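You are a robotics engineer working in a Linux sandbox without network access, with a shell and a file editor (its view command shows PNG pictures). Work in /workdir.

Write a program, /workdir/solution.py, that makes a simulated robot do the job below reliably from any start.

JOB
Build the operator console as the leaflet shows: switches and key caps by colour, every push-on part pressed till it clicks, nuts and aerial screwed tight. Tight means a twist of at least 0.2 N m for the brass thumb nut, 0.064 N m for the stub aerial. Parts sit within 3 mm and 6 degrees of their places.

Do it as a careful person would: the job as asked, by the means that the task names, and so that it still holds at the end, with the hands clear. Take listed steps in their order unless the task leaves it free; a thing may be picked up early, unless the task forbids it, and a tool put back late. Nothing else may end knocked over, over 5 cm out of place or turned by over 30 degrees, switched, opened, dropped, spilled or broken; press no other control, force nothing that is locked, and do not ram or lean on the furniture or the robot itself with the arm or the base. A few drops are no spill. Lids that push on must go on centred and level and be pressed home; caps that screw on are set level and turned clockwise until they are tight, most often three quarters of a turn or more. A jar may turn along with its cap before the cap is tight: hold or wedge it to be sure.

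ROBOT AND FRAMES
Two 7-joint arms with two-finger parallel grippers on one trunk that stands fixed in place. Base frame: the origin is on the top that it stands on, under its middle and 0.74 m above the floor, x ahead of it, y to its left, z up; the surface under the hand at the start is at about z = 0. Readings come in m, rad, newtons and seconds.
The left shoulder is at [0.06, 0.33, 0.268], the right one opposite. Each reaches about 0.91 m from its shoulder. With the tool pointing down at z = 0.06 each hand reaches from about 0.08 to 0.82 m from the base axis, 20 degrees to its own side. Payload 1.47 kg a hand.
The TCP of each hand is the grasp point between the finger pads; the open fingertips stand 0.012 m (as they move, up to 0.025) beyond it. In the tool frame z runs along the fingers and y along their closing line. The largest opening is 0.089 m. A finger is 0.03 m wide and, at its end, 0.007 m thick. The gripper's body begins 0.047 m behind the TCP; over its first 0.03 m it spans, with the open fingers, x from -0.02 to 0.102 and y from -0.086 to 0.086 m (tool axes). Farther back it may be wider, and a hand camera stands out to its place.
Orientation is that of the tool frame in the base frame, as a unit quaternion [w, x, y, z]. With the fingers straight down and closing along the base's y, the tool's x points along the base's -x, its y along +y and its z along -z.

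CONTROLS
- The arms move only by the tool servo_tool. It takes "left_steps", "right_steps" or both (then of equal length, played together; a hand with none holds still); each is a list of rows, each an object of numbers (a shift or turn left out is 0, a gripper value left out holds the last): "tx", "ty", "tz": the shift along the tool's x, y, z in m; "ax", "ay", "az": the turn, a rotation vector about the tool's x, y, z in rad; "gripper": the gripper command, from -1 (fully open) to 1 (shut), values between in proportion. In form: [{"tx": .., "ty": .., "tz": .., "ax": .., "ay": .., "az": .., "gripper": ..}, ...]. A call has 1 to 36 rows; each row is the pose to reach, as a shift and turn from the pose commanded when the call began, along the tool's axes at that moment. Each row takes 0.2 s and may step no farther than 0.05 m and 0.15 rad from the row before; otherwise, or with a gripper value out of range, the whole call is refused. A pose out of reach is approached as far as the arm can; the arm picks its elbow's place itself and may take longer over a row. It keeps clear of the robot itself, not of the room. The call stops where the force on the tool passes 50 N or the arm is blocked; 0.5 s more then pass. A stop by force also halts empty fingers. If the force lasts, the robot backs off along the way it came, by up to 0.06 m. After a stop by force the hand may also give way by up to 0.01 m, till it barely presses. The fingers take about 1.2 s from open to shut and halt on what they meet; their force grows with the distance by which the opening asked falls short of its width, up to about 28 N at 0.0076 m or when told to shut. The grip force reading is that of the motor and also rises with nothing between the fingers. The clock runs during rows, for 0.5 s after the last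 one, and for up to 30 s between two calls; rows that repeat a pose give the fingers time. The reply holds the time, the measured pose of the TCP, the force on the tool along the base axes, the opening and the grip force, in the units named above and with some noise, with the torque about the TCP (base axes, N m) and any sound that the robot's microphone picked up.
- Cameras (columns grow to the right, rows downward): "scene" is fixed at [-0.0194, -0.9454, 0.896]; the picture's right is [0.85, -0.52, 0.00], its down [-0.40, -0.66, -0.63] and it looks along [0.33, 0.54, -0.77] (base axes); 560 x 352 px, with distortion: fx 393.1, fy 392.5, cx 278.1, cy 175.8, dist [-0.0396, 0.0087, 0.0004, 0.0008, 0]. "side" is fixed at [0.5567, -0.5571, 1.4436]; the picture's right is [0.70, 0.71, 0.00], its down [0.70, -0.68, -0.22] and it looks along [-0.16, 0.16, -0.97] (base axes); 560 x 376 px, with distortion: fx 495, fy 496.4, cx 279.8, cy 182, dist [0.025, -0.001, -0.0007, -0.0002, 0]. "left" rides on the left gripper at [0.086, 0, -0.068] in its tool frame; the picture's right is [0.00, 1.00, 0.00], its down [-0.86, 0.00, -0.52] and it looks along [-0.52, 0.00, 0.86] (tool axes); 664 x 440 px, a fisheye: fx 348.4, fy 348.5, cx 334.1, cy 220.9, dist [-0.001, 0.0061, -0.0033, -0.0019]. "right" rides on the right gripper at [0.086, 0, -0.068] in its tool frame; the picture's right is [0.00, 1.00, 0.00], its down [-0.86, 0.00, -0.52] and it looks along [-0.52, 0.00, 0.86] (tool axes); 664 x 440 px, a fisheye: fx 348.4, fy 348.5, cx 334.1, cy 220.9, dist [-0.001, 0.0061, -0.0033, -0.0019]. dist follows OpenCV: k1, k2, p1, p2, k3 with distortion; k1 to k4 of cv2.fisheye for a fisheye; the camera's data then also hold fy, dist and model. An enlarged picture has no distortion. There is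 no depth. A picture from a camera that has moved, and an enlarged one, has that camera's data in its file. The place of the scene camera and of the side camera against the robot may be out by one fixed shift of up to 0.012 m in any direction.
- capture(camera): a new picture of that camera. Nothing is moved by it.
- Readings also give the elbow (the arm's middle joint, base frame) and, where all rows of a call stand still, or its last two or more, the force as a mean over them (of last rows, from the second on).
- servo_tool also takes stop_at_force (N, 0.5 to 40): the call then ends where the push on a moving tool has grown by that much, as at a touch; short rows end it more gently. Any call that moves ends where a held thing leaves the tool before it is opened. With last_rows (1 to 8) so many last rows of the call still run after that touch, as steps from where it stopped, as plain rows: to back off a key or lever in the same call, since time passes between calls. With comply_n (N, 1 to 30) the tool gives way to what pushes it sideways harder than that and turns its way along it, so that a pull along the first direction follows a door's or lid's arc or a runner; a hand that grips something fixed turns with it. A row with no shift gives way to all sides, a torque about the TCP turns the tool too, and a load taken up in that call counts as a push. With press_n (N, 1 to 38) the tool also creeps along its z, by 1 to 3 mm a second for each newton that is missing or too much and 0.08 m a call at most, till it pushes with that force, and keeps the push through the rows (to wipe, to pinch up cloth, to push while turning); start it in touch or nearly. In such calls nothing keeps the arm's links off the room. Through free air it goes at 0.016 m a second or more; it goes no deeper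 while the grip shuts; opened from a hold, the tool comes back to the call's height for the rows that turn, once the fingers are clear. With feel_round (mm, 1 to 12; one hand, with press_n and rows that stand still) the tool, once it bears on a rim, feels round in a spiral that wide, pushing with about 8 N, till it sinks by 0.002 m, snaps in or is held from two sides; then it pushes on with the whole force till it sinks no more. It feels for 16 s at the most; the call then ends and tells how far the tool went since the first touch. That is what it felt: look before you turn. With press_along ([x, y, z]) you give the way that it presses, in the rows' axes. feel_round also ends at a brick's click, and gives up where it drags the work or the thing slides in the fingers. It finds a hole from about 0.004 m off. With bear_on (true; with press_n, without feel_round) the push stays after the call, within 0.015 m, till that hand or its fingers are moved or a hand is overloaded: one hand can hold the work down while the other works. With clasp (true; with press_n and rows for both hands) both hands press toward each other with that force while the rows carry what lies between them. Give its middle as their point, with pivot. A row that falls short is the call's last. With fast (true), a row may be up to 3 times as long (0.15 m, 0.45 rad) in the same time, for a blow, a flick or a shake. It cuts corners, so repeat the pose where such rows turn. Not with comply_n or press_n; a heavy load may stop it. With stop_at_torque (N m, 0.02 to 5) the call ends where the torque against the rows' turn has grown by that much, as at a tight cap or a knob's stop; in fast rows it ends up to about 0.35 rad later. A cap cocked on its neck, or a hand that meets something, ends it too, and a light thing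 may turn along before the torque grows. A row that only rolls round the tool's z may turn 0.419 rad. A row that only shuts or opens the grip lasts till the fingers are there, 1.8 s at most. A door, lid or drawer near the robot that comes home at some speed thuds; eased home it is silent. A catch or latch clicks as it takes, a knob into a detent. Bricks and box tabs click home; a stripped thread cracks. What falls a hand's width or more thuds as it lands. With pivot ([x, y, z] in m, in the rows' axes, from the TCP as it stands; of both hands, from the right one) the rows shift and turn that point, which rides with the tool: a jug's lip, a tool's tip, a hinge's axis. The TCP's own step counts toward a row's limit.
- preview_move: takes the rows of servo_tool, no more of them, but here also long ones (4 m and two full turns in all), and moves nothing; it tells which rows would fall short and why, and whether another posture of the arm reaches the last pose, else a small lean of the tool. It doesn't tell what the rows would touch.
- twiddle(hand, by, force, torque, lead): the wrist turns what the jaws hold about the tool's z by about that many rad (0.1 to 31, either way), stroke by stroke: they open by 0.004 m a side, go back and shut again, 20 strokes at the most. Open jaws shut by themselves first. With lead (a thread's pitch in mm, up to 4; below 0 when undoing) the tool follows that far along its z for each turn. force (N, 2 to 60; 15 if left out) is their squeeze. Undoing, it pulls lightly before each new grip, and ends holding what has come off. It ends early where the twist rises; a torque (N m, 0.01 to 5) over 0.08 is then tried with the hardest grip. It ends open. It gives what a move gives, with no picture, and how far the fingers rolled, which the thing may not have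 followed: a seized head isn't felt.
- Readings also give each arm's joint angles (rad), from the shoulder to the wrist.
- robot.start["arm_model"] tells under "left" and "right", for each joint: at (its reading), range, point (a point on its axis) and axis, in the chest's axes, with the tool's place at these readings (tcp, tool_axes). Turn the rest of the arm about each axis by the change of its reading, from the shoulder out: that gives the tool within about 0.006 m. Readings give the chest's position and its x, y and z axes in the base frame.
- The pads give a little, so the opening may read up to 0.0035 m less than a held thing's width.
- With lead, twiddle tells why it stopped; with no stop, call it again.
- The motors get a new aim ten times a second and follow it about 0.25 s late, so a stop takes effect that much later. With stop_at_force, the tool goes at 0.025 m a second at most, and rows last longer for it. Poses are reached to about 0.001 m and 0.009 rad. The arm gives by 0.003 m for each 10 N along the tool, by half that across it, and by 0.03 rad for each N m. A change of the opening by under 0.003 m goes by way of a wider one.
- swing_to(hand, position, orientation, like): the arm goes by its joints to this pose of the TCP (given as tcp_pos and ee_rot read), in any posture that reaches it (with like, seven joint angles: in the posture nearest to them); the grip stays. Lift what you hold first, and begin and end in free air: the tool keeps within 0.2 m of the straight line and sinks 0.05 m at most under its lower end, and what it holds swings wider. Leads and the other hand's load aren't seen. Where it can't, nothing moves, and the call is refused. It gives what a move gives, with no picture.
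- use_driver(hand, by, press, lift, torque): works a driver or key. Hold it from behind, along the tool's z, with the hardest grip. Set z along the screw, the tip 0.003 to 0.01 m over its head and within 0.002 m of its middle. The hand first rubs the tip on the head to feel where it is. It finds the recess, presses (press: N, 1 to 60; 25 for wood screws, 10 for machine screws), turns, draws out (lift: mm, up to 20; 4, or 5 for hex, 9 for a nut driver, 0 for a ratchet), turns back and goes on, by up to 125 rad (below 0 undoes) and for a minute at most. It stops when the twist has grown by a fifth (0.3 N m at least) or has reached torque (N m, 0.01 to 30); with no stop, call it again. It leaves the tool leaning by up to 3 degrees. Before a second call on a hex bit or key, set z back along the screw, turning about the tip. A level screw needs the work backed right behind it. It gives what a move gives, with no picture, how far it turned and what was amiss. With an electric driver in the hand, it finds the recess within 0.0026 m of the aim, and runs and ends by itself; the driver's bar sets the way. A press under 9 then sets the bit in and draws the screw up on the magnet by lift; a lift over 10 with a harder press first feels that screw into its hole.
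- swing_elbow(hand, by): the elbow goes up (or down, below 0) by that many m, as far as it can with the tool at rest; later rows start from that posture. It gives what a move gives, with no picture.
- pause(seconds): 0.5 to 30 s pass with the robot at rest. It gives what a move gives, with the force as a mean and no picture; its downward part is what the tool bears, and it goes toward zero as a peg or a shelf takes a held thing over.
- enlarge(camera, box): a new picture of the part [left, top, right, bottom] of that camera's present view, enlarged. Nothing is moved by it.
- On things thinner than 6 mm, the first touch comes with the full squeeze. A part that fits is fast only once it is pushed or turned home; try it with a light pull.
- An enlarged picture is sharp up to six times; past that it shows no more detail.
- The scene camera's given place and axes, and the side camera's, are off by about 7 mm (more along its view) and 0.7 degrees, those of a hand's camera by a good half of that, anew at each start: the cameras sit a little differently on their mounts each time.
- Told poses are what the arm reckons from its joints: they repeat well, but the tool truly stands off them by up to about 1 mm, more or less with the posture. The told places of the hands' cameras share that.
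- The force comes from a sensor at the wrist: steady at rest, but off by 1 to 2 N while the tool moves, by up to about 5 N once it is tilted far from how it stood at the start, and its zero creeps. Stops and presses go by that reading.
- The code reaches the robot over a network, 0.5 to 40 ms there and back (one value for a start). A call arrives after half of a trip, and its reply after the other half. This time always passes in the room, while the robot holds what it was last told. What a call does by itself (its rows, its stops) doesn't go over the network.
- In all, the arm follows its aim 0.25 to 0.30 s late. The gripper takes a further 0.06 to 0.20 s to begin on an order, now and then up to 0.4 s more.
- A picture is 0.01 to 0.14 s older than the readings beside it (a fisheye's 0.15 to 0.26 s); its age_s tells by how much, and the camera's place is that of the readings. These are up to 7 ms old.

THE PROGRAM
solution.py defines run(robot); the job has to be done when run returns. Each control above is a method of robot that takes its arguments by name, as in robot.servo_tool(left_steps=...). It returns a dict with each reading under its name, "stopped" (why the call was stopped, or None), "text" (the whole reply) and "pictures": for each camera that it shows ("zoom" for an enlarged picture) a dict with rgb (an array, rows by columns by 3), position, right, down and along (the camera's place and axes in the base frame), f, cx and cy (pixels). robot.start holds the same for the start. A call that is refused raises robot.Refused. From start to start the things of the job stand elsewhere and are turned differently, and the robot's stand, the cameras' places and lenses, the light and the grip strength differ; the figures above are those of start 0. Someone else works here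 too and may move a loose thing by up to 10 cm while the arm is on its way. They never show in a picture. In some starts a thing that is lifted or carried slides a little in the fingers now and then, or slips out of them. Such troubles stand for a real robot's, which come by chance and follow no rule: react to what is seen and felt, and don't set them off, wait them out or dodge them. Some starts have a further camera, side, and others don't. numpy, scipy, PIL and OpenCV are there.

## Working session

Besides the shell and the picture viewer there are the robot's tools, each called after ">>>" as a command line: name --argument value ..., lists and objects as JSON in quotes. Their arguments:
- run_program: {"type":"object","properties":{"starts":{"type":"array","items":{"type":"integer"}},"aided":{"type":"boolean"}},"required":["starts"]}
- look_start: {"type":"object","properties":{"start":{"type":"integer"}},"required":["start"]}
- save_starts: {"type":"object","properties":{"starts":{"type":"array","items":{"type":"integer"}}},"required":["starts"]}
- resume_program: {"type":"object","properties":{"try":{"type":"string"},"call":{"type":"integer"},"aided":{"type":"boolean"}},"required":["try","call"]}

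Start 0 reads:
time_s: 0.0
left_tcp_pos: [0.4616, -0.0343, 0.2186]
left_ee_rot: [0.0, -0.001, 1.0, 0.0]
left_ft_force: [0.0, 0.0, 0.0]
left_ft_torque: [0.0, 0.0, 0.0]
left_gripper_width: 0.0887
left_grasp_force: 0.0
left_joint angles: [0.616, 0.25, 0.134, 1.756, -0.037, 1.138, -2.379]
left_elbow: [0.156, 0.2531, 0.5391]
right_tcp_pos: [0.3452, -0.4416, 0.3485]
right_ee_rot: [0.001, 0.004, 1.0, 0.002]
right_ft_force: [0.0, 0.0, 0.0]
right_ft_torque: [0.0, 0.0, 0.0]
right_gripper_width: 0.0887
right_grasp_force: 0.1
right_joint angles: [-0.911, -0.637, 0.367, 2.213, 0.218, 1.534, 2.531]
right_elbow: [-0.008, -0.2119, 0.5331]
chest position: [0.0, -0.0002, 0.2681]
chest axes: [[1.0, 0.0004, 0.0], [-0.0004, 1.0, 0.0], [0.0, 0.0, 1.0]]
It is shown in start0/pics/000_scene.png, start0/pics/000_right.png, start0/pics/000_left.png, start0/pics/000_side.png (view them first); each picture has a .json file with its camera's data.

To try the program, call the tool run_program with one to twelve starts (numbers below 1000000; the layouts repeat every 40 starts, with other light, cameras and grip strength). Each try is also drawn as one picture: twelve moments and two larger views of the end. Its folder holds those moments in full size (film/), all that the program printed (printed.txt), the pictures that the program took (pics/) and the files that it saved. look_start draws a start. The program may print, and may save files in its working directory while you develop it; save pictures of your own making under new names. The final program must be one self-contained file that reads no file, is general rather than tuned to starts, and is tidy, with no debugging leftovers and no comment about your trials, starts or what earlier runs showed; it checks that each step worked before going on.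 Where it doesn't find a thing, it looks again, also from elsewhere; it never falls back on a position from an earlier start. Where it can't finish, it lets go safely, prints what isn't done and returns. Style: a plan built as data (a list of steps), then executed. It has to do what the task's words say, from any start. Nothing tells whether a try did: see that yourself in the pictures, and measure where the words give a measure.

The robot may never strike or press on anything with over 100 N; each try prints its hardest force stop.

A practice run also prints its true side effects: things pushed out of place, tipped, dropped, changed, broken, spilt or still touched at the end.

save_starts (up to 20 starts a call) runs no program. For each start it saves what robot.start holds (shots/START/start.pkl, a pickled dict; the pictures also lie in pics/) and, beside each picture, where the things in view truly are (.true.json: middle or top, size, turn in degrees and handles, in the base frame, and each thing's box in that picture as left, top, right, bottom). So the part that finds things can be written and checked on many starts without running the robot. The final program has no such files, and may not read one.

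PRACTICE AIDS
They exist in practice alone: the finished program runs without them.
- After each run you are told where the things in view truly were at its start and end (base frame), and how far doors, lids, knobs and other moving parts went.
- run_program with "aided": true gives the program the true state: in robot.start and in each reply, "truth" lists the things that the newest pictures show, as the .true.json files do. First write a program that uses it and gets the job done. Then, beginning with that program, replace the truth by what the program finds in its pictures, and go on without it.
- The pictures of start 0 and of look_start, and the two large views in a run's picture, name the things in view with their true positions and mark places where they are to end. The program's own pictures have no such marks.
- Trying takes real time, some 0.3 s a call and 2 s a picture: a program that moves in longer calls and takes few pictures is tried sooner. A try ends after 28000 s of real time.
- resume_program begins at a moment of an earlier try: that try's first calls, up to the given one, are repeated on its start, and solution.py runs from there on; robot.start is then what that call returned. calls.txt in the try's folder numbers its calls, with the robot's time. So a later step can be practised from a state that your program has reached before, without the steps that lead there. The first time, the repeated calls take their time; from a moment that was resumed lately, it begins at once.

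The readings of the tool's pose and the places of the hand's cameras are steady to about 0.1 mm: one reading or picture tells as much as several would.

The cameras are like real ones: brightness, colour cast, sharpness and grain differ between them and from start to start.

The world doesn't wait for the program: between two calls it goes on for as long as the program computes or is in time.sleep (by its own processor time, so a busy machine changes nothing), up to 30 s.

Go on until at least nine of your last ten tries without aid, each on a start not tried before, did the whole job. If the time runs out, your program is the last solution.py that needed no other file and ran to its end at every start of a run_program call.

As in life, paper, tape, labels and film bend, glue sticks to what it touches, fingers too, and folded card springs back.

```bash
cd /workdir; ls -laR . | head -60; for f in start0/pics/*.json; do echo $f; cat $f; echo; done; nproc; free -g; python3 -c "import sys,numpy,scipy,cv2,PIL; print(sys.version, numpy.__version__, scipy.__version__, cv2.__version__, PIL.__version__)"
```

```text
.:
total 16
drwxr-xr-x  4 agent agent 4096 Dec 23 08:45 .
drwxr-xr-x 22 root  root  4096 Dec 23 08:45 ..
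drwxr-xr-x  2 agent agent 4096 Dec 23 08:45 pics
drwxr-xr-x  3 agent agent 4096 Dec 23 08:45 start0

./pics:
total 8
drwxr-xr-x 2 agent agent 4096 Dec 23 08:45 .
drwxr-xr-x 4 agent agent 4096 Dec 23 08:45 ..

./start0:
total 12
drwxr-xr-x 3 agent agent 4096 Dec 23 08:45 .
drwxr-xr-x 4 agent agent 4096 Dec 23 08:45 ..
drwxr-xr-x 2 agent agent 4096 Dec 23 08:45 pics

./start0/pics:
total 1452
drwxr-xr-x 2 agent agent   4096 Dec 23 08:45 .
drwxr-xr-x 3 agent agent   4096 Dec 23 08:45 ..
-rw-r--r-- 1 agent agent    272 Jan  1  1970 000_left.json
-rw-r--r-- 1 agent agent 344783 Jan  1  1970 000_left.png
-rw-r--r-- 1 agent agent    272 Jan  1  1970 000_right.json
-rw-r--r-- 1 agent agent 472131 Jan  1  1970 000_right.png
-rw-r--r-- 1 agent agent    276 Jan  1  1970 000_scene.json
-rw-r--r-- 1 agent agent 285712 Jan  1  1970 000_scene.png
-rw-r--r-- 1 agent agent    276 Jan  1  1970 000_side.json
-rw-r--r-- 1 agent agent 351989 Jan  1  1970 000_side.png
start0/pics/000_left.json
{"position": [0.3744, -0.0347, 0.2871], "right": [-0.0024, 1.0, 0.0012], "down": [0.8561, 0.0014, 0.5169], "along": [0.5169, 0.0023, -0.8561], "f": 348.4, "cx": 334.1, "cy": 220.9, "fy": 348.5, "dist": [-0.001, 0.0061, -0.0033, -0.0019], "model": "fisheye", "age_s": 0.25}
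start0/pics/000_right.json
{"position": [0.2574, -0.4414, 0.4169], "right": [0.006, 1.0, 0.0042], "down": [0.8555, -0.0073, 0.5177], "along": [0.5178, 0.0006, -0.8556], "f": 348.4, "cx": 334.1, "cy": 220.9, "fy": 348.5, "dist": [-0.001, 0.0061, -0.0033, -0.0019], "model": "fisheye", "age_s": 0.212}
start0/pics/000_scene.json
{"position": [-0.0194, -0.9454, 0.896], "right": [0.8532, -0.5216, 0.0], "down": [-0.403, -0.6592, -0.6349], "along": [0.3312, 0.5417, -0.7726], "f": 393.1, "cx": 278.1, "cy": 175.8, "fy": 392.5, "dist": [-0.0396, 0.0087, 0.0004, 0.0008, 0], "model": "radial", "age_s": 0.025}
start0/pics/000_side.json
{"position": [0.5567, -0.5571, 1.4436], "right": [0.6997, 0.7145, 0.0], "down": [0.6962, -0.6818, -0.2245], "along": [-0.1604, 0.1571, -0.9745], "f": 495.0, "cx": 279.8, "cy": 182.0, "fy": 496.4, "dist": [0.025, -0.001, -0.0007, -0.0002, 0], "model": "radial", "age_s": 0.042}
2
               total        used        free      shared  buff/cache   available
Mem:               3           0           3           0           0           3
Swap:              0           0           0
3.13.15 (main, Aug  5 2026, 12:25:43) [GCC 15.3.0] 2.3.5 1.16.1 4.12.0 12.3.0
```

View /workdir/start0/pics/000_scene.png

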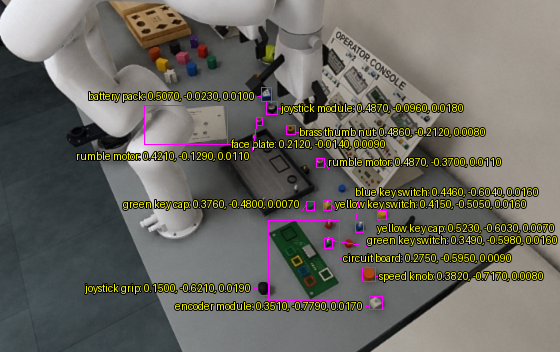

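View /workdir/start0/pics/000_right.png

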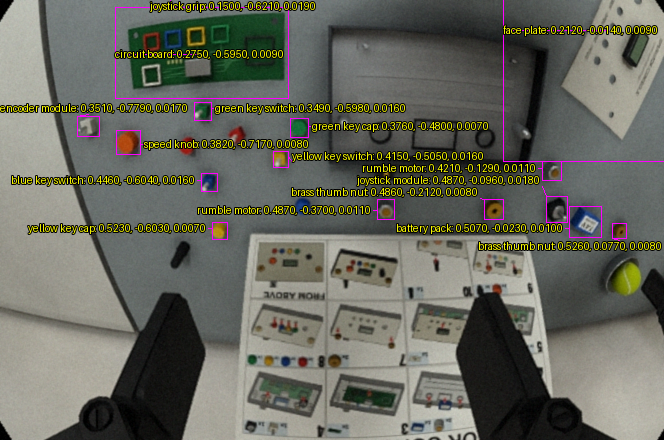

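View /workdir/start0/pics/000_left.png

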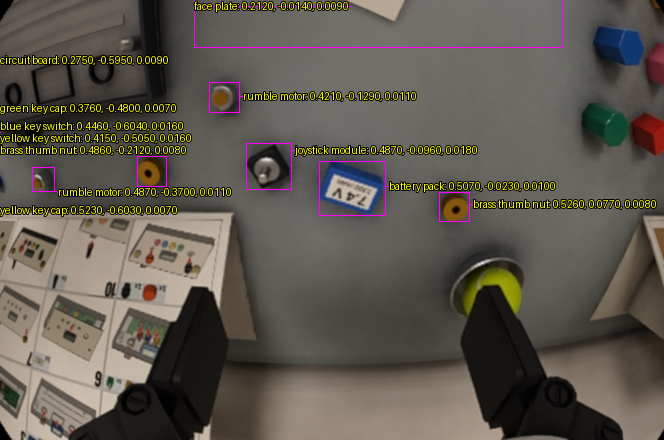

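View /workdir/start0/pics/000_side.png

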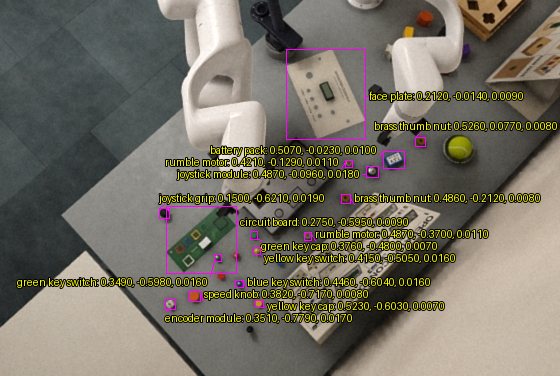

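>>> save_starts --starts '[0,1,2,3,4,5,6,7,8,9,10,11,12,13,14,15,16,17,18,19]'

```text
shots/0: start.pkl, pics/000_scene.true.json, pics/000_right.true.json, pics/000_left.true.json, pics/000_side.true.json
shots/1: start.pkl, pics/000_scene.true.json, pics/000_right.true.json, pics/000_left.true.json, pics/000_side.true.json
shots/2: start.pkl, pics/000_scene.true.json, pics/000_right.true.json, pics/000_left.true.json, pics/000_side.true.json
shots/3: start.pkl, pics/000_scene.true.json, pics/000_right.true.json, pics/000_left.true.json, pics/000_side.true.json
shots/4: start.pkl, pics/000_scene.true.json, pics/000_right.true.json, pics/000_left.true.json, pics/000_side.true.json
shots/5: start.pkl, pics/000_scene.true.json, pics/000_right.true.json, pics/000_left.true.json, pics/000_side.true.json
shots/6: start.pkl, pics/000_scene.true.json, pics/000_right.true.json, pics/000_left.true.json, pics/000_side.true.json
shots/7: start.pkl, pics/000_scene.true.json, pics/000_right.true.json, pics/000_left.true.json, pics/000_side.true.json
shots/8: start.pkl, pics/000_scene.true.json, pics/000_right.true.json, pics/000_left.true.json, pics/000_side.true.json
shots/9: start.pkl, pics/000_scene.true.json, pics/000_right.true.json, pics/000_left.true.json, pics/000_side.true.json
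shots/10: start.pkl, pics/000_scene.true.json, pics/000_right.true.json, pics/000_left.true.json, pics/000_side.true.json
shots/11: start.pkl, pics/000_scene.true.json, pics/000_right.true.json, pics/000_left.true.json, pics/000_side.true.json
shots/12: start.pkl, pics/000_scene.true.json, pics/000_right.true.json, pics/000_left.true.json, pics/000_side.true.json
shots/13: start.pkl, pics/000_scene.true.json, pics/000_right.true.json, pics/000_left.true.json, pics/000_side.true.json
shots/14: start.pkl, pics/000_scene.true.json, pics/000_right.true.json, pics/000_left.true.json, pics/000_side.true.json
shots/15: start.pkl, pics/000_scene.true.json, pics/000_right.true.json, pics/000_left.true.json, pics/000_side.true.json
shots/16: start.pkl, pics/000_scene.true.json, pics/000_right.true.json, pics/000_left.true.json, pics/000_side.true.json
shots/17: start.pkl, pics/000_scene.true.json, pics/000_right.true.json, pics/000_left.true.json, pics/000_side.true.json
shots/18: start.pkl, pics/000_scene.true.json, pics/000_right.true.json, pics/000_left.true.json, pics/000_side.true.json
shots/19: start.pkl, pics/000_scene.true.json, pics/000_right.true.json, pics/000_left.true.json, pics/000_side.true.json
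```

```bash
cd /workdir; ls -R shots/0; cat shots/0/pics/000_right.true.json; echo; python3 -c "
import pickle
d=pickle.load(open('shots/0/start.pkl','rb'))
for k,v in d.items():
    if k=='pictures':
        for c,p in v.items(): print(c,{a:(b.shape if a=='rgb' else b) for a,b in p.items()})
    else: print(k,':',v)
"
```

```text
shots/0:
pics
start.pkl

shots/0/pics:
000_left.json
000_left.png
000_left.true.json
000_right.json
000_right.png
000_right.true.json
000_scene.json
000_scene.png
000_scene.true.json
000_side.json
000_side.png
000_side.true.json
{"time_s": 0.0, "things": [{"name": "battery pack", "centre": [0.507, -0.023, 0.01], "size": [0.05, 0.032, 0.019], "yaw": -110.0, "tilt": 0, "foot_top_z": [0.0, 0.019], "box": [569, 206, 601, 237]}, {"name": "circuit board", "centre": [0.275, -0.595, 0.009], "size": [0.2, 0.08, 0.017], "yaw": -92.0, "tilt": 0, "foot_top_z": [0.0, 0.017], "box": [115, 7, 288, 98]}, {"name": "face plate", "centre": [0.212, -0.014, 0.009], "size": [0.26, 0.16, 0.017], "yaw": -23.0, "tilt": 0, "foot_top_z": [0.0, 0.017], "box": [503, -105, 714, 161]}, {"name": "rumble motor", "centre": [0.421, -0.129, 0.011], "size": [0.02, 0.02, 0.022], "yaw": -118.0, "tilt": 0, "foot_top_z": [0.0, 0.022], "box": [542, 161, 561, 180]}, {"name": "brass thumb nut", "centre": [0.526, 0.077, 0.008], "size": [0.026, 0.026, 0.016], "yaw": -148.0, "tilt": 0, "foot_top_z": [0.0, 0.016], "box": [612, 223, 626, 238]}, {"name": "rumble motor", "centre": [0.487, -0.37, 0.011], "size": [0.02, 0.02, 0.022], "yaw": 29.0, "tilt": 0, "foot_top_z": [0.0, 0.022], "box": [377, 199, 394, 219]}, {"name": "brass thumb nut", "centre": [0.486, -0.212, 0.008], "size": [0.026, 0.026, 0.016], "yaw": -102.0, "tilt": 0, "foot_top_z": [0.0, 0.016], "box": [484, 199, 503, 219]}, {"name":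 "joystick module", "centre": [0.487, -0.096, 0.018], "size": [0.028, 0.028, 0.036], "yaw": -63.0, "tilt": 0, "foot_top_z": [0.0, 0.036], "box": [546, 196, 567, 222]}, {"name": "joystick grip", "centre": [0.15, -0.621, 0.019], "size": [0.025, 0.025, 0.037], "yaw": 28.0, "tilt": 0, "foot_top_z": [0.0, 0.037], "box": [150, -65, 190, -32]}, {"name": "encoder module", "centre": [0.351, -0.779, 0.017], "size": [0.019, 0.019, 0.033], "yaw": -2.0, "tilt": 0, "foot_top_z": [0.0, 0.033], "box": [77, 116, 99, 136]}, {"name": "speed knob", "centre": [0.382, -0.717, 0.008], "size": [0.028, 0.028, 0.016], "yaw": 0.0, "tilt": 0, "foot_top_z": [0.0, 0.016], "box": [116, 130, 140, 154]}, {"name": "green key switch", "centre": [0.349, -0.598, 0.016], "size": [0.015, 0.015, 0.031], "yaw": -99.0, "tilt": 0, "foot_top_z": [0.0, 0.031], "box": [194, 102, 211, 120]}, {"name": "green key cap", "centre": [0.376, -0.48, 0.007], "size": [0.02, 0.02, 0.013], "yaw": -55.0, "tilt": 0, "foot_top_z": [0.0, 0.013], "box": [290, 118, 308, 137]}, {"name": "yellow key switch", "centre": [0.415, -0.505, 0.016], "size": [0.015, 0.015, 0.031], "yaw": -87.0, "tilt": 0, "foot_top_z": [0.0, 0.031], "box": [273, 151, 288, 167]}, {"name": "yellow key cap", "centre": [0.523, -0.603, 0.007], "size": [0.02, 0.02, 0.013], "yaw": -67.0, "tilt": 0, "foot_top_z": [0.0, 0.013], "box": [212, 222, 227, 239]}, {"name": "blue key switch", "centre": [0.446, -0.604, 0.016], "size": [0.015, 0.015, 0.031], "yaw": -102.0, "tilt": 0, "foot_top_z": [0.0, 0.031], "box": [201, 173, 217, 191]}]}
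stopped : None
text : time_s: 0.0
left_tcp_pos: [0.4616, -0.0343, 0.2186]
left_ee_rot: [0.0, -0.001, 1.0, 0.0]
left_ft_force: [0.0, 0.0, 0.0]
left_ft_torque: [0.0, 0.0, 0.0]
left_gripper_width: 0.0887
left_grasp_force: 0.0
left_joint angles: [0.616, 0.25, 0.134, 1.756, -0.037, 1.138, -2.379]
left_elbow: [0.156, 0.2531, 0.5391]
right_tcp_pos: [0.3452, -0.4416, 0.3485]
right_ee_rot: [0.001, 0.004, 1.0, 0.002]
right_ft_force: [0.0, 0.0, 0.0]
right_ft_torque: [0.0, 0.0, 0.0]
right_gripper_width: 0.0887
right_grasp_force: 0.1
right_joint angles: [-0.911, -0.637, 0.367, 2.213, 0.218, 1.534, 2.531]
right_elbow: [-0.008, -0.2119, 0.5331]
chest position: [0.0, -0.0002, 0.2681]
chest axes: [[1.0, 0.0004, 0.0], [-0.0004, 1.0, 0.0], [0.0, 0.0, 1.0]]
time_s : 0.0
left_tcp_pos : [0.4616, -0.0343, 0.2186]
left_ee_rot : [0.0, -0.001, 1.0, 0.0]
left_ft_force : [0.0, 0.0, 0.0]
left_ft_torque : [0.0, 0.0, 0.0]
left_gripper_width : 0.0887
left_grasp_force : 0.0
left_joint angles : [0.616, 0.25, 0.134, 1.756, -0.037, 1.138, -2.379]
left_elbow : [0.156, 0.2531, 0.5391]
right_tcp_pos : [0.3452, -0.4416, 0.3485]
right_ee_rot : [0.001, 0.004, 1.0, 0.002]
right_ft_force : [0.0, 0.0, 0.0]
right_ft_torque : [0.0, 0.0, 0.0]
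right_gripper_width : 0.0887
right_grasp_force : 0.1
right_joint angles : [-0.911, -0.637, 0.367, 2.213, 0.218, 1.534, 2.531]
right_elbow : [-0.008, -0.2119, 0.5331]
chest position : [0.0, -0.0002, 0.2681]
chest axes : [[1.0, 0.0004, 0.0], [-0.0004, 1.0, 0.0], [0.0, 0.0, 1.0]]
scene {'position': array([-0.0194, -0.9454,  0.896 ]), 'right': array([ 0.8532, -0.5216,  0.    ]), 'down': array([-0.403 , -0.6592, -0.6349]), 'along': array([ 0.3312,  0.5417, -0.7726]), 'f': 393.1, 'cx': 278.1, 'cy': 175.8, 'fy': 392.5, 'dist': array([-0.0396,  0.0087,  0.0004,  0.0008,  0.    ]), 'model': 'radial', 'age_s': 0.025, 'rgb': (352, 560, 3)}
right {'position': array([ 0.2574, -0.4414,  0.4169]), 'right': array([0.006 , 1.    , 0.0042]), 'down': array([ 0.8555, -0.0073,  0.5177]), 'along': array([ 5.178e-01,  6.000e-04, -8.556e-01]), 'f': 348.4, 'cx': 334.1, 'cy': 220.9, 'fy': 348.5, 'dist': array([-0.001 ,  0.0061, -0.0033, -0.0019]), 'model': 'fisheye', 'age_s': 0.212, 'rgb': (440, 664, 3)}
left {'position': array([ 0.3744, -0.0347,  0.2871]), 'right': array([-0.0024,  1.    ,  0.0012]), 'down': array([0.8561, 0.0014, 0.5169]), 'along': array([ 0.5169,  0.0023, -0.8561]), 'f': 348.4, 'cx': 334.1, 'cy': 220.9, 'fy': 348.5, 'dist': array([-0.001 ,  0.0061, -0.0033, -0.0019]), 'model': 'fisheye', 'age_s': 0.25, 'rgb': (440, 664, 3)}
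side {'position': array([ 0.5567, -0.5571,  1.4436]), 'right': array([0.6997, 0.7145, 0.    ]), 'down': array([ 0.6962, -0.6818, -0.2245]), 'along': array([-0.1604,  0.1571, -0.9745]), 'f': 495.0, 'cx': 279.8, 'cy': 182.0, 'fy': 496.4, 'dist': array([ 0.025 , -0.001 , -0.0007, -0.0002,  0.    ]), 'model': 'radial', 'age_s': 0.042, 'rgb': (376, 560, 3)}
arm_model : {'left': {'at': [0.61662, 0.25045, 0.13474, 1.75615, -0.03683, 1.13813, -2.37853], 'range': [[-3.05433, 3.05433], [-2.02458, 2.05949], [-3.05433, 3.05433], [-0.05236, 3.15905], [-3.05433, 3.05433], [-1.65806, 3.10669], [-3.05433, 3.05433]], 'point': [[0.06, 0.33, 0.0], [0.06, 0.33, 0.0], [0.1192, 0.288, 0.2839], [0.1563, 0.2531, 0.271], [0.4065, 0.018, 0.1975], [0.4065, 0.018, 0.1975], [0.4614, -0.0345, 0.1005]], 'axis': [[0.0, 0.0, -1.0], [0.5783, 0.8158, 0.0], [-0.2022, 0.1433, -0.9688], [0.6792, 0.7332, -0.0333], [-0.6562, 0.627, 0.4199], [0.6908, 0.723, 0.0001], [0.0003, -0.0005, 1.0]], 'slides': [False, False, False, False, False, False, False], 'tcp': [0.4614, -0.0344, -0.0493], 'tool_axes': [[-1.0, -0.0005, 0.0003], [-0.0005, 1.0, 0.0005], [-0.0003, 0.0005, -1.0]]}, 'right': {'at': [-0.91054, -0.63739, 0.36722, 2.21395, 0.21869, 1.53449, 2.5302], 'range': [[-3.05433, 3.05433], [-2.02458, 2.05949], [-3.05433, 3.05433], [-0.05236, 3.15905], [-3.05433, 3.05433], [-1.65806, 3.10669], [-3.05433, 3.05433]], 'point': [[0.06, -0.33, 0.0], [0.06, -0.33, 0.0], [-0.0469, -0.1923, 0.2355], [-0.0079, -0.2118, 0.2647], [0.2828, -0.3985, 0.3275], [0.2828, -0.3985, 0.3275], [0.3448, -0.4423, 0.2304]], 'axis': [[0.0, 0.0, 1.0], [0.7899, 0.6133, 0.0], [-0.365, 0.4701, 0.8036], [0.5602, 0.8003, -0.2137], [0.8139, -0.5798, -0.0375], [0.5803, 0.8144, 0.0031], [0.0009, 0.0032, -1.0]], 'slides': [False, False, False, False, False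, False, False], 'tcp': [0.3449, -0.4418, 0.0806], 'tool_axes': [[-1.0, 0.0077, -0.0009], [0.0077, 1.0, 0.0032], [0.0009, 0.0032, -1.0]]}}
```

>>> save_starts --starts '[20,21,22,23,24,25,26,27,28,29,30,31,32,33,34,35,36,37,38,39]'

```text
shots/20: start.pkl, pics/000_scene.true.json, pics/000_right.true.json, pics/000_left.true.json, pics/000_side.true.json
shots/21: start.pkl, pics/000_scene.true.json, pics/000_right.true.json, pics/000_left.true.json, pics/000_side.true.json
shots/22: start.pkl, pics/000_scene.true.json, pics/000_right.true.json, pics/000_left.true.json, pics/000_side.true.json
shots/23: start.pkl, pics/000_scene.true.json, pics/000_right.true.json, pics/000_left.true.json, pics/000_side.true.json
shots/24: start.pkl, pics/000_scene.true.json, pics/000_right.true.json, pics/000_left.true.json, pics/000_side.true.json
shots/25: start.pkl, pics/000_scene.true.json, pics/000_right.true.json, pics/000_left.true.json, pics/000_side.true.json
shots/26: start.pkl, pics/000_scene.true.json, pics/000_right.true.json, pics/000_left.true.json, pics/000_side.true.json
shots/27: start.pkl, pics/000_scene.true.json, pics/000_right.true.json, pics/000_left.true.json, pics/000_side.true.json
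shots/28: start.pkl, pics/000_scene.true.json, pics/000_right.true.json, pics/000_left.true.json, pics/000_side.true.json
shots/29: start.pkl, pics/000_scene.true.json, pics/000_right.true.json, pics/000_left.true.json, pics/000_side.true.json
shots/30: start.pkl, pics/000_scene.true.json, pics/000_right.true.json, pics/000_left.true.json, pics/000_side.true.json
shots/31: start.pkl, pics/000_scene.true.json, pics/000_right.true.json, pics/000_left.true.json, pics/000_side.true.json
shots/32: start.pkl, pics/000_scene.true.json, pics/000_right.true.json, pics/000_left.true.json, pics/000_side.true.json
shots/33: start.pkl, pics/000_scene.true.json, pics/000_right.true.json, pics/000_left.true.json, pics/000_side.true.json
shots/34: start.pkl, pics/000_scene.true.json, pics/000_right.true.json, pics/000_left.true.json, pics/000_side.true.json
shots/35: start.pkl, pics/000_scene.true.json, pics/000_right.true.json, pics/000_left.true.json, pics/000_side.true.json
shots/36: start.pkl, pics/000_scene.true.json, pics/000_right.true.json, pics/000_left.true.json, pics/000_side.true.json
shots/37: start.pkl, pics/000_scene.true.json, pics/000_right.true.json, pics/000_left.true.json, pics/000_side.true.json
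shots/38: start.pkl, pics/000_scene.true.json, pics/000_right.true.json, pics/000_left.true.json, pics/000_side.true.json
shots/39: start.pkl, pics/000_scene.true.json, pics/000_right.true.json, pics/000_left.true.json, pics/000_side.true.json
```

```bash
cd /workdir; mkdir -p dev tmp; cat > dev/list.py <<'E'
import json,glob,pickle,sys
for s in range(40):
    T={}
    for f in glob.glob(f'shots/{s}/pics/*.true.json'):
        for t in json.load(open(f))['things']:
            T[(t['name'],tuple(t['centre']))]=t
    d=pickle.load(open(f'shots/{s}/start.pkl','rb'))
    print('==',s,list(d['pictures']),d['left_tcp_pos'],d['right_tcp_pos'],d['chest position'],len(T))
    if s<int(sys.argv[1]):
      for k,t in sorted(T.items()):
        print('   ',t['name'],t['centre'],t['size'],t['yaw'],t['tilt'],{a:b for a,b in t.items() if a not in('name','centre','size','yaw','tilt','box','foot_top_z')})
E
python3 dev/list.py 6
python3 - <<'E'
import cv2,numpy as np
for cam in ['scene','side','right']:
  for k in range(0,40,12):
    ims=[cv2.imread(f'/workdir/shots/{s}/pics/000_{cam}.png') for s in range(k,k+12) if s<40]
    ims=[cv2.resize(i,(560,360)) for i in ims if i is not None]
    while len(ims)%3: ims.append(ims[0]*0)
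    cv2.imwrite(f'/workdir/tmp/m_{cam}_{k}.png',np.vstack([np.hstack(ims[i:i+3]) for i in range(0,len(ims),3)]))
E
```

```text
== 0 ['scene', 'right', 'left', 'side'] [0.4616, -0.0343, 0.2186] [0.3452, -0.4416, 0.3485] [0.0, -0.0002, 0.2681] 16
    battery pack [0.507, -0.023, 0.01] [0.05, 0.032, 0.019] -110.0 0 {}
    blue key switch [0.446, -0.604, 0.016] [0.015, 0.015, 0.031] -102.0 0 {}
    brass thumb nut [0.486, -0.212, 0.008] [0.026, 0.026, 0.016] -102.0 0 {}
    brass thumb nut [0.526, 0.077, 0.008] [0.026, 0.026, 0.016] -148.0 0 {}
    circuit board [0.275, -0.595, 0.009] [0.2, 0.08, 0.017] -92.0 0 {}
    encoder module [0.351, -0.779, 0.017] [0.019, 0.019, 0.033] -2.0 0 {}
    face plate [0.212, -0.014, 0.009] [0.26, 0.16, 0.017] -23.0 0 {}
    green key cap [0.376, -0.48, 0.007] [0.02, 0.02, 0.013] -55.0 0 {}
    green key switch [0.349, -0.598, 0.016] [0.015, 0.015, 0.031] -99.0 0 {}
    joystick grip [0.15, -0.621, 0.019] [0.025, 0.025, 0.037] 28.0 0 {}
    joystick module [0.487, -0.096, 0.018] [0.028, 0.028, 0.036] -63.0 0 {}
    rumble motor [0.421, -0.129, 0.011] [0.02, 0.02, 0.022] -118.0 0 {}
    rumble motor [0.487, -0.37, 0.011] [0.02, 0.02, 0.022] 29.0 0 {}
    speed knob [0.382, -0.717, 0.008] [0.028, 0.028, 0.016] 0.0 0 {}
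    yellow key cap [0.523, -0.603, 0.007] [0.02, 0.02, 0.013] -67.0 0 {}
    yellow key switch [0.415, -0.505, 0.016] [0.015, 0.015, 0.031] -87.0 0 {}
== 1 ['scene', 'right', 'left', 'side'] [0.4623, -0.0233, 0.3436] [0.0683, -0.7305, 0.3341] [0.0, 0.0, 0.2682] 16
    battery pack [0.66, 0.03, 0.01] [0.05, 0.032, 0.019] 15.0 0 {}
    blue key switch [0.341, -0.564, 0.016] [0.015, 0.015, 0.031] 162.0 0 {}
    brass thumb nut [0.398, -0.061, 0.008] [0.026, 0.026, 0.016] -148.0 0 {}
    brass thumb nut [0.541, -0.017, 0.008] [0.026, 0.026, 0.016] 171.0 0 {}
    circuit board [0.129, -0.471, 0.009] [0.2, 0.08, 0.017] -175.0 0 {}
    encoder module [0.399, -0.652, 0.017] [0.019, 0.019, 0.033] -4.0 0 {}
    face plate [0.16, 0.023, 0.009] [0.26, 0.16, 0.017] 81.0 0 {}
    green key cap [0.364, -0.613, 0.007] [0.02, 0.02, 0.013] -108.0 0 {}
    green key switch [0.282, -0.573, 0.016] [0.015, 0.015, 0.031] 83.0 0 {}
    joystick grip [0.319, -0.628, 0.019] [0.025, 0.025, 0.037] -94.0 0 {}
    joystick module [0.172, -0.25, 0.018] [0.028, 0.028, 0.036] -154.0 0 {}
    rumble motor [0.362, 0.032, 0.011] [0.02, 0.02, 0.022] 126.0 0 {}
    rumble motor [0.479, -0.356, 0.011] [0.02, 0.02, 0.022] 45.0 0 {}
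    speed knob [0.516, -0.798, 0.008] [0.028, 0.028, 0.016] 167.0 0 {}
    yellow key cap [0.559, -0.608, 0.007] [0.02, 0.02, 0.013] -86.0 0 {}
    yellow key switch [0.349, -0.511, 0.016] [0.015, 0.015, 0.031] -60.0 0 {}
== 2 ['scene', 'right', 'left', 'side'] [0.4343, 0.1609, 0.2988] [0.3861, -0.2547, 0.3316] [0.0001, 0.0001, 0.268] 16
    battery pack [0.466, 0.43, 0.01] [0.05, 0.032, 0.019] 96.0 0 {}
    blue key switch [0.325, -0.349, 0.016] [0.015, 0.015, 0.031] -144.0 0 {}
    brass thumb nut [0.483, 0.198, 0.008] [0.026, 0.026, 0.016] -73.0 0 {}
    brass thumb nut [0.491, 0.131, 0.008] [0.026, 0.026, 0.016] -48.0 0 {}
    circuit board [0.199, -0.384, 0.009] [0.2, 0.08, 0.017] -65.0 0 {}
    encoder module [0.29, -0.238, 0.017] [0.019, 0.019, 0.033] -175.0 0 {}
    face plate [0.257, 0.337, 0.009] [0.26, 0.16, 0.017] -90.0 0 {}
    green key cap [0.496, -0.312, 0.007] [0.02, 0.02, 0.013] 15.0 0 {}
    green key switch [0.389, -0.327, 0.016] [0.015, 0.015, 0.031] -68.0 0 {}
    joystick grip [0.408, -0.45, 0.019] [0.025, 0.025, 0.037] 42.0 0 {}
    joystick module [0.486, -0.018, 0.018] [0.028, 0.028, 0.036] -35.0 0 {}
    rumble motor [0.492, 0.26, 0.011] [0.02, 0.02, 0.022] -89.0 0 {}
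    rumble motor [0.531, 0.348, 0.011] [0.02, 0.02, 0.022] -148.0 0 {}
    speed knob [0.517, -0.143, 0.008] [0.028, 0.028, 0.016] -130.0 0 {}
    yellow key cap [0.449, -0.346, 0.007] [0.02, 0.02, 0.013] 61.0 0 {}
    yellow key switch [0.331, -0.18, 0.016] [0.015, 0.015, 0.031] -149.0 0 {}
== 3 ['scene', 'right', 'left', 'side'] [0.5196, 0.0174, 0.3022] [0.3776, -0.2676, 0.3432] [0.0, 0.0002, 0.268] 16
    battery pack [0.546, 0.33, 0.01] [0.05, 0.032, 0.019] 121.0 0 {}
    blue key switch [0.402, -0.467, 0.016] [0.015, 0.015, 0.031] -151.0 0 {}
    brass thumb nut [0.469, 0.11, 0.008] [0.026, 0.026, 0.016] -54.0 0 {}
    brass thumb nut [0.5, 0.186, 0.008] [0.026, 0.026, 0.016] 164.0 0 {}
    circuit board [0.22, -0.44, 0.009] [0.2, 0.08, 0.017] 173.0 0 {}
    encoder module [0.192, -0.306, 0.017] [0.019, 0.019, 0.033] -148.0 0 {}
    face plate [0.277, 0.198, 0.009] [0.26, 0.16, 0.017] -167.0 0 {}
    green key cap [0.422, -0.334, 0.007] [0.02, 0.02, 0.013] 130.0 0 {}
    green key switch [0.355, -0.412, 0.016] [0.015, 0.015, 0.031] 101.0 0 {}
    joystick grip [0.384, -0.525, 0.019] [0.025, 0.025, 0.037] 83.0 0 {}
    joystick module [0.177, -0.114, 0.018] [0.028, 0.028, 0.036] 99.0 0 {}
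    rumble motor [0.488, -0.012, 0.011] [0.02, 0.02, 0.022] -109.0 0 {}
    rumble motor [0.5, -0.115, 0.011] [0.02, 0.02, 0.022] 150.0 0 {}
    speed knob [0.231, -0.555, 0.008] [0.028, 0.028, 0.016] 17.0 0 {}
    yellow key cap [0.49, -0.508, 0.007] [0.02, 0.02, 0.013] -15.0 0 {}
    yellow key switch [0.212, -0.187, 0.016] [0.015, 0.015, 0.031] -6.0 0 {}
== 4 ['scene', 'right', 'left', 'side'] [0.3909, -0.0304, 0.2755] [0.0968, -0.729, 0.309] [0.0001, 0.0001, 0.268] 16
    battery pack [0.44, 0.248, 0.01] [0.05, 0.032, 0.019] 60.0 0 {}
    blue key switch [0.367, -0.693, 0.016] [0.015, 0.015, 0.031] 25.0 0 {}
    brass thumb nut [0.452, -0.014, 0.008] [0.026, 0.026, 0.016] 98.0 0 {}
    brass thumb nut [0.498, 0.022, 0.008] [0.026, 0.026, 0.016] 160.0 0 {}
    circuit board [0.124, -0.549, 0.009] [0.2, 0.08, 0.017] -66.0 0 {}
    encoder module [0.296, -0.451, 0.017] [0.019, 0.019, 0.033] -39.0 0 {}
    face plate [0.26, 0.089, 0.009] [0.26, 0.16, 0.017] 109.0 0 {}
    green key cap [0.526, -0.322, 0.007] [0.02, 0.02, 0.013] -168.0 0 {}
    green key switch [0.358, -0.565, 0.016] [0.015, 0.015, 0.031] 49.0 0 {}
    joystick grip [0.498, -0.504, 0.019] [0.025, 0.025, 0.037] 114.0 0 {}
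    joystick module [0.495, -0.069, 0.018] [0.028, 0.028, 0.036] 61.0 0 {}
    rumble motor [0.497, -0.174, 0.011] [0.02, 0.02, 0.022] 31.0 0 {}
    rumble motor [0.563, 0.137, 0.011] [0.02, 0.02, 0.022] -117.0 0 {}
    speed knob [0.287, -0.573, 0.008] [0.028, 0.028, 0.016] 13.0 0 {}
    yellow key cap [0.54, -0.685, 0.007] [0.02, 0.02, 0.013] 83.0 0 {}
    yellow key switch [0.336, -0.402, 0.016] [0.015, 0.015, 0.031] -105.0 0 {}
== 5 ['scene', 'right', 'left', 'side'] [0.4627, -0.0111, 0.2504] [0.0681, -0.7306, 0.3181] [-0.0002, 0.0002, 0.2679] 16
    battery pack [0.46, -0.032, 0.01] [0.05, 0.032, 0.019] 88.0 0 {}
    blue key switch [0.227, -0.522, 0.016] [0.015, 0.015, 0.031] 96.0 0 {}
    brass thumb nut [0.521, 0.051, 0.008] [0.026, 0.026, 0.016] -92.0 0 {}
    brass thumb nut [0.632, -0.048, 0.008] [0.026, 0.026, 0.016] 180.0 0 {}
    circuit board [0.089, -0.538, 0.009] [0.2, 0.08, 0.017] 112.0 0 {}
    encoder module [0.292, -0.734, 0.017] [0.019, 0.019, 0.033] -5.0 0 {}
    face plate [0.234, 0.019, 0.009] [0.26, 0.16, 0.017] -170.0 0 {}
    green key cap [0.312, -0.512, 0.007] [0.02, 0.02, 0.013] -86.0 0 {}
    green key switch [0.189, -0.471, 0.016] [0.015, 0.015, 0.031] 99.0 0 {}
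    joystick grip [0.5, -0.607, 0.019] [0.025, 0.025, 0.037] 72.0 0 {}
    joystick module [0.412, 0.054, 0.018] [0.028, 0.028, 0.036] 138.0 0 {}
    rumble motor [0.397, 0.174, 0.011] [0.02, 0.02, 0.022] 61.0 0 {}
    rumble motor [0.553, -0.031, 0.011] [0.02, 0.02, 0.022] -177.0 0 {}
    speed knob [0.354, -0.7, 0.008] [0.028, 0.028, 0.016] 33.0 0 {}
    yellow key cap [0.296, -0.691, 0.007] [0.02, 0.02, 0.013] -176.0 0 {}
    yellow key switch [0.365, -0.454, 0.016] [0.015, 0.015, 0.031] -127.0 0 {}
== 6 ['scene', 'right', 'left', 'side'] [0.3742, 0.1149, 0.3258] [0.4797, -0.3539, 0.2576] [-0.0001, -0.0001, 0.268] 16
== 7 ['scene', 'right', 'left', 'side'] [0.3394, 0.195, 0.3491] [0.3879, -0.0524, 0.3081] [-0.0001, -0.0, 0.2679] 16
== 8 ['scene', 'right', 'left', 'side'] [0.4627, -0.0097, 0.2694] [0.0685, -0.7309, 0.3491] [-0.0002, 0.0, 0.2679] 16
== 9 ['scene', 'right', 'left', 'side'] [0.3935, 0.3941, 0.323] [0.3868, -0.0628, 0.3399] [0.0001, 0.0, 0.2679] 16
== 10 ['scene', 'right', 'left', 'side'] [0.3896, -0.0397, 0.3378] [0.2127, -0.6998, 0.3432] [-0.0001, 0.0, 0.2681] 16
== 11 ['scene', 'right', 'left', 'side'] [0.494, 0.0067, 0.2588] [0.0945, -0.7289, 0.2516] [-0.0, 0.0, 0.268] 16
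== 12 ['scene', 'right', 'left', 'side'] [0.3903, -0.0326, 0.3055] [0.1864, -0.71, 0.3209] [-0.0001, -0.0, 0.2679] 16
== 13 ['scene', 'right', 'left', 'side'] [0.3905, -0.0332, 0.3239] [0.3484, -0.4746, 0.2782] [0.0, -0.0001, 0.2681] 16
== 14 ['scene', 'right', 'left', 'side'] [0.389, -0.0432, 0.3164] [0.4664, -0.4391, 0.2539] [-0.0001, 0.0001, 0.2679] 16
== 15 ['scene', 'right', 'left', 'side'] [0.4621, -0.0249, 0.2744] [0.187, -0.7099, 0.3426] [0.0001, 0.0001, 0.2679] 16
== 16 ['scene', 'right', 'left', 'side'] [0.4671, 0.4134, 0.2528] [0.3861, -0.0658, 0.3054] [-0.0001, -0.0001, 0.2678] 16
== 17 ['scene', 'right', 'left', 'side'] [0.5013, 0.3331, 0.2656] [0.4567, -0.0734, 0.2588] [-0.0001, -0.0001, 0.268] 16
== 18 ['scene', 'right', 'left', 'side'] [0.4892, 0.4423, 0.2391] [0.3854, -0.0696, 0.2876] [0.0, -0.0002, 0.2681] 16
== 19 ['scene', 'right', 'left', 'side'] [0.3863, -0.0632, 0.3225] [0.408, -0.4995, 0.3445] [-0.0, 0.0001, 0.2681] 16
== 20 ['scene', 'right', 'left', 'side'] [0.3704, 0.1272, 0.3173] [0.4811, -0.279, 0.2502] [-0.0001, 0.0001, 0.2682] 16
== 21 ['scene', 'right', 'left', 'side'] [0.4629, -0.0069, 0.3323] [0.1867, -0.7099, 0.2582] [-0.0001, 0.0, 0.268] 16
== 22 ['scene', 'right', 'left', 'side'] [0.3883, -0.0521, 0.283] [0.0686, -0.7307, 0.2812] [0.0001, 0.0, 0.2681] 16
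== 23 ['scene', 'right', 'left', 'side'] [0.3886, -0.0455, 0.2872] [0.3558, -0.373, 0.3251] [0.0, -0.0001, 0.2682] 16
== 24 ['scene', 'right', 'left', 'side'] [0.5485, 0.0286, 0.293] [0.4892, -0.4428, 0.2887] [-0.0, -0.0002, 0.2679] 16
== 25 ['scene', 'right', 'left', 'side'] [0.3726, 0.1211, 0.3133] [0.4026, -0.2285, 0.3318] [0.0, -0.0001, 0.268] 16
== 26 ['scene', 'right', 'left', 'side'] [0.3756, 0.2705, 0.3383] [0.3793, -0.0969, 0.3234] [0.0, -0.0, 0.2679] 16
== 27 ['scene', 'right', 'left', 'side'] [0.3771, 0.1041, 0.3416] [0.3347, -0.2035, 0.349] [-0.0, -0.0001, 0.268] 16
== 28 ['scene', 'right', 'left', 'side'] [0.4629, -0.0056, 0.3184] [0.387, -0.3953, 0.2991] [-0.0001, 0.0001, 0.2682] 16
== 29 ['scene', 'right', 'left', 'side'] [0.4271, 0.1785, 0.2833] [0.399, -0.2341, 0.3099] [0.0, -0.0001, 0.268] 16
== 30 ['scene', 'right', 'left', 'side'] [0.3897, -0.0352, 0.2843] [0.0685, -0.7303, 0.3285] [-0.0002, 0.0, 0.2681] 16
== 31 ['scene', 'right', 'left', 'side'] [0.4111, 0.2127, 0.3074] [0.4437, -0.132, 0.2909] [0.0, 0.0, 0.2679] 16
== 32 ['scene', 'right', 'left', 'side'] [0.3903, -0.0317, 0.2998] [0.0689, -0.7305, 0.2436] [0.0003, -0.0002, 0.2682] 16
== 33 ['scene', 'right', 'left', 'side'] [0.4544, -0.0875, 0.2447] [0.1861, -0.7103, 0.3223] [-0.0001, 0.0001, 0.268] 16
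== 34 ['scene', 'right', 'left', 'side'] [0.46, -0.0563, 0.2533] [0.0685, -0.7303, 0.2711] [-0.0, 0.0, 0.2679] 16
== 35 ['scene', 'right', 'left', 'side'] [0.4626, -0.0121, 0.2661] [0.0685, -0.7304, 0.2483] [-0.0001, 0.0001, 0.2679] 16
== 36 ['scene', 'right', 'left', 'side'] [0.4619, -0.0304, 0.2466] [0.3936, -0.5055, 0.2705] [-0.0, -0.0002, 0.268] 16
== 37 ['scene', 'right', 'left', 'side'] [0.4542, -0.092, 0.2548] [0.3903, -0.5084, 0.3128] [-0.0001, 0.0001, 0.2679] 16
== 38 ['scene', 'right', 'left', 'side'] [0.462, -0.03, 0.3335] [0.421, -0.4305, 0.3407] [-0.0001, 0.0001, 0.2681] 16
== 39 ['scene', 'right', 'left', 'side'] [0.3703, 0.1269, 0.3003] [0.4207, -0.1915, 0.2704] [0.0003, -0.0002, 0.2681] 16
```

View /workdir/tmp/m_scene_0.png

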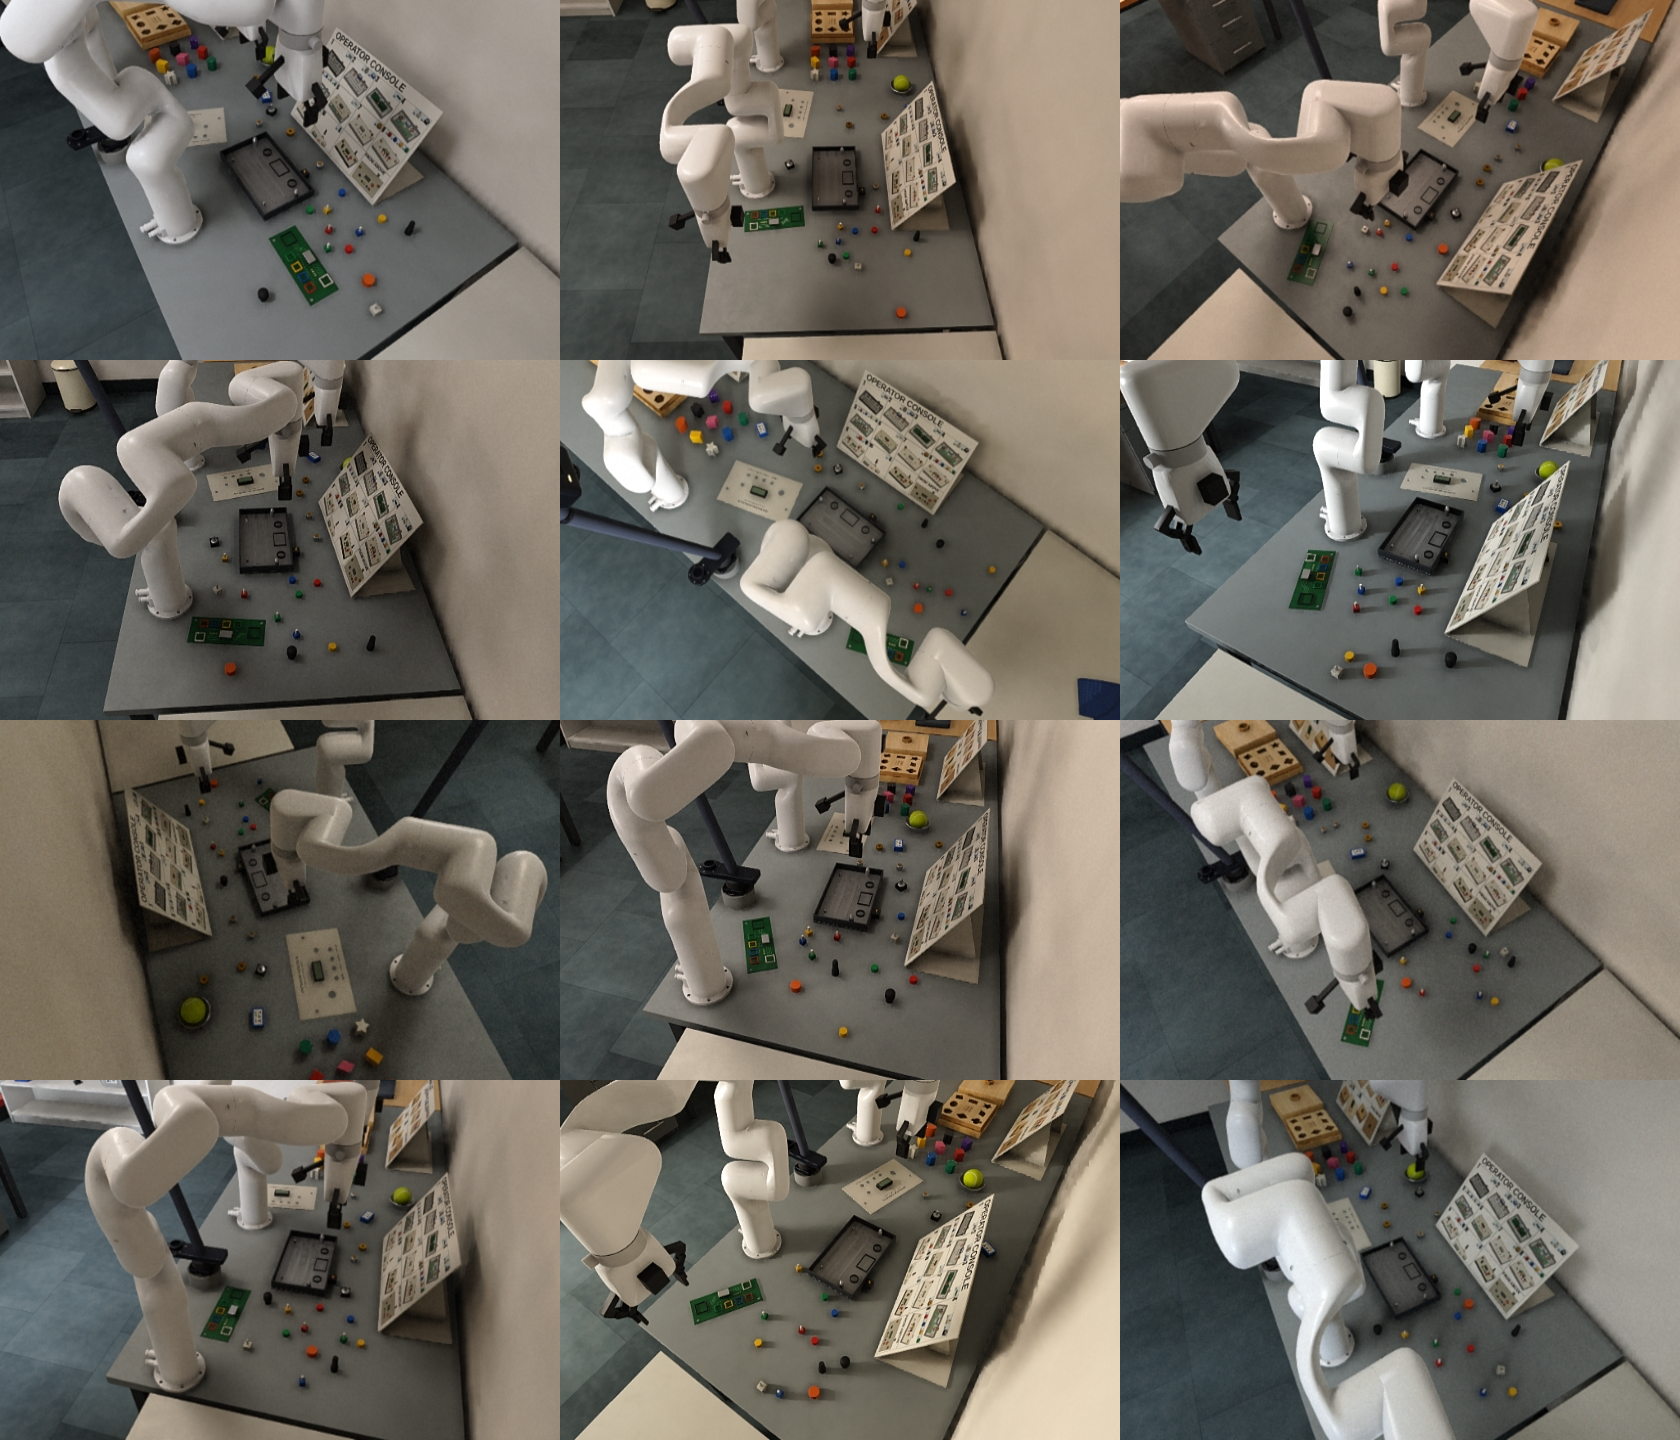

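```bash
cd /workdir; cat > solution.py <<'E'
import numpy as np, os, json, sys
def run(robot):
    print(os.getcwd(), sys.version, os.listdir('.'))
    print([m for m in dir(robot) if not m.startswith('_')])
    print(json.dumps(robot.start.get('truth'),default=str))
    r=robot.enlarge(camera='right',box=[235,230,555,440])
    print(r['text'])
    print({k:v for k,v in r['pictures']['zoom'].items() if k!='rgb'}, r['pictures']['zoom']['rgb'].shape)
    r=robot.enlarge(camera='scene',box=[285,20,450,205])
    print({k:v for k,v in r['pictures']['zoom'].items() if k!='rgb'}, r['pictures']['zoom']['rgb'].shape)
    r=robot.enlarge(camera='side',box=[270,190,450,340])
    print({k:v for k,v in r['pictures']['zoom'].items() if k!='rgb'}, r['pictures']['zoom']['rgb'].shape)
    r=robot.enlarge(camera='right',box=[320,10,560,180])
    r=robot.enlarge(camera='right',box=[110,0,300,110])
    r=robot.enlarge(camera='right',box=[70,95,320,275])
    r=robot.servo_tool(right_steps=[{'tz':-0.01}])
    print(r['text'])
    print({k:(v if k not in('pictures','text') else None) for k,v in r.items()}, list(r['pictures']))
E
```

```text
(no output)
```

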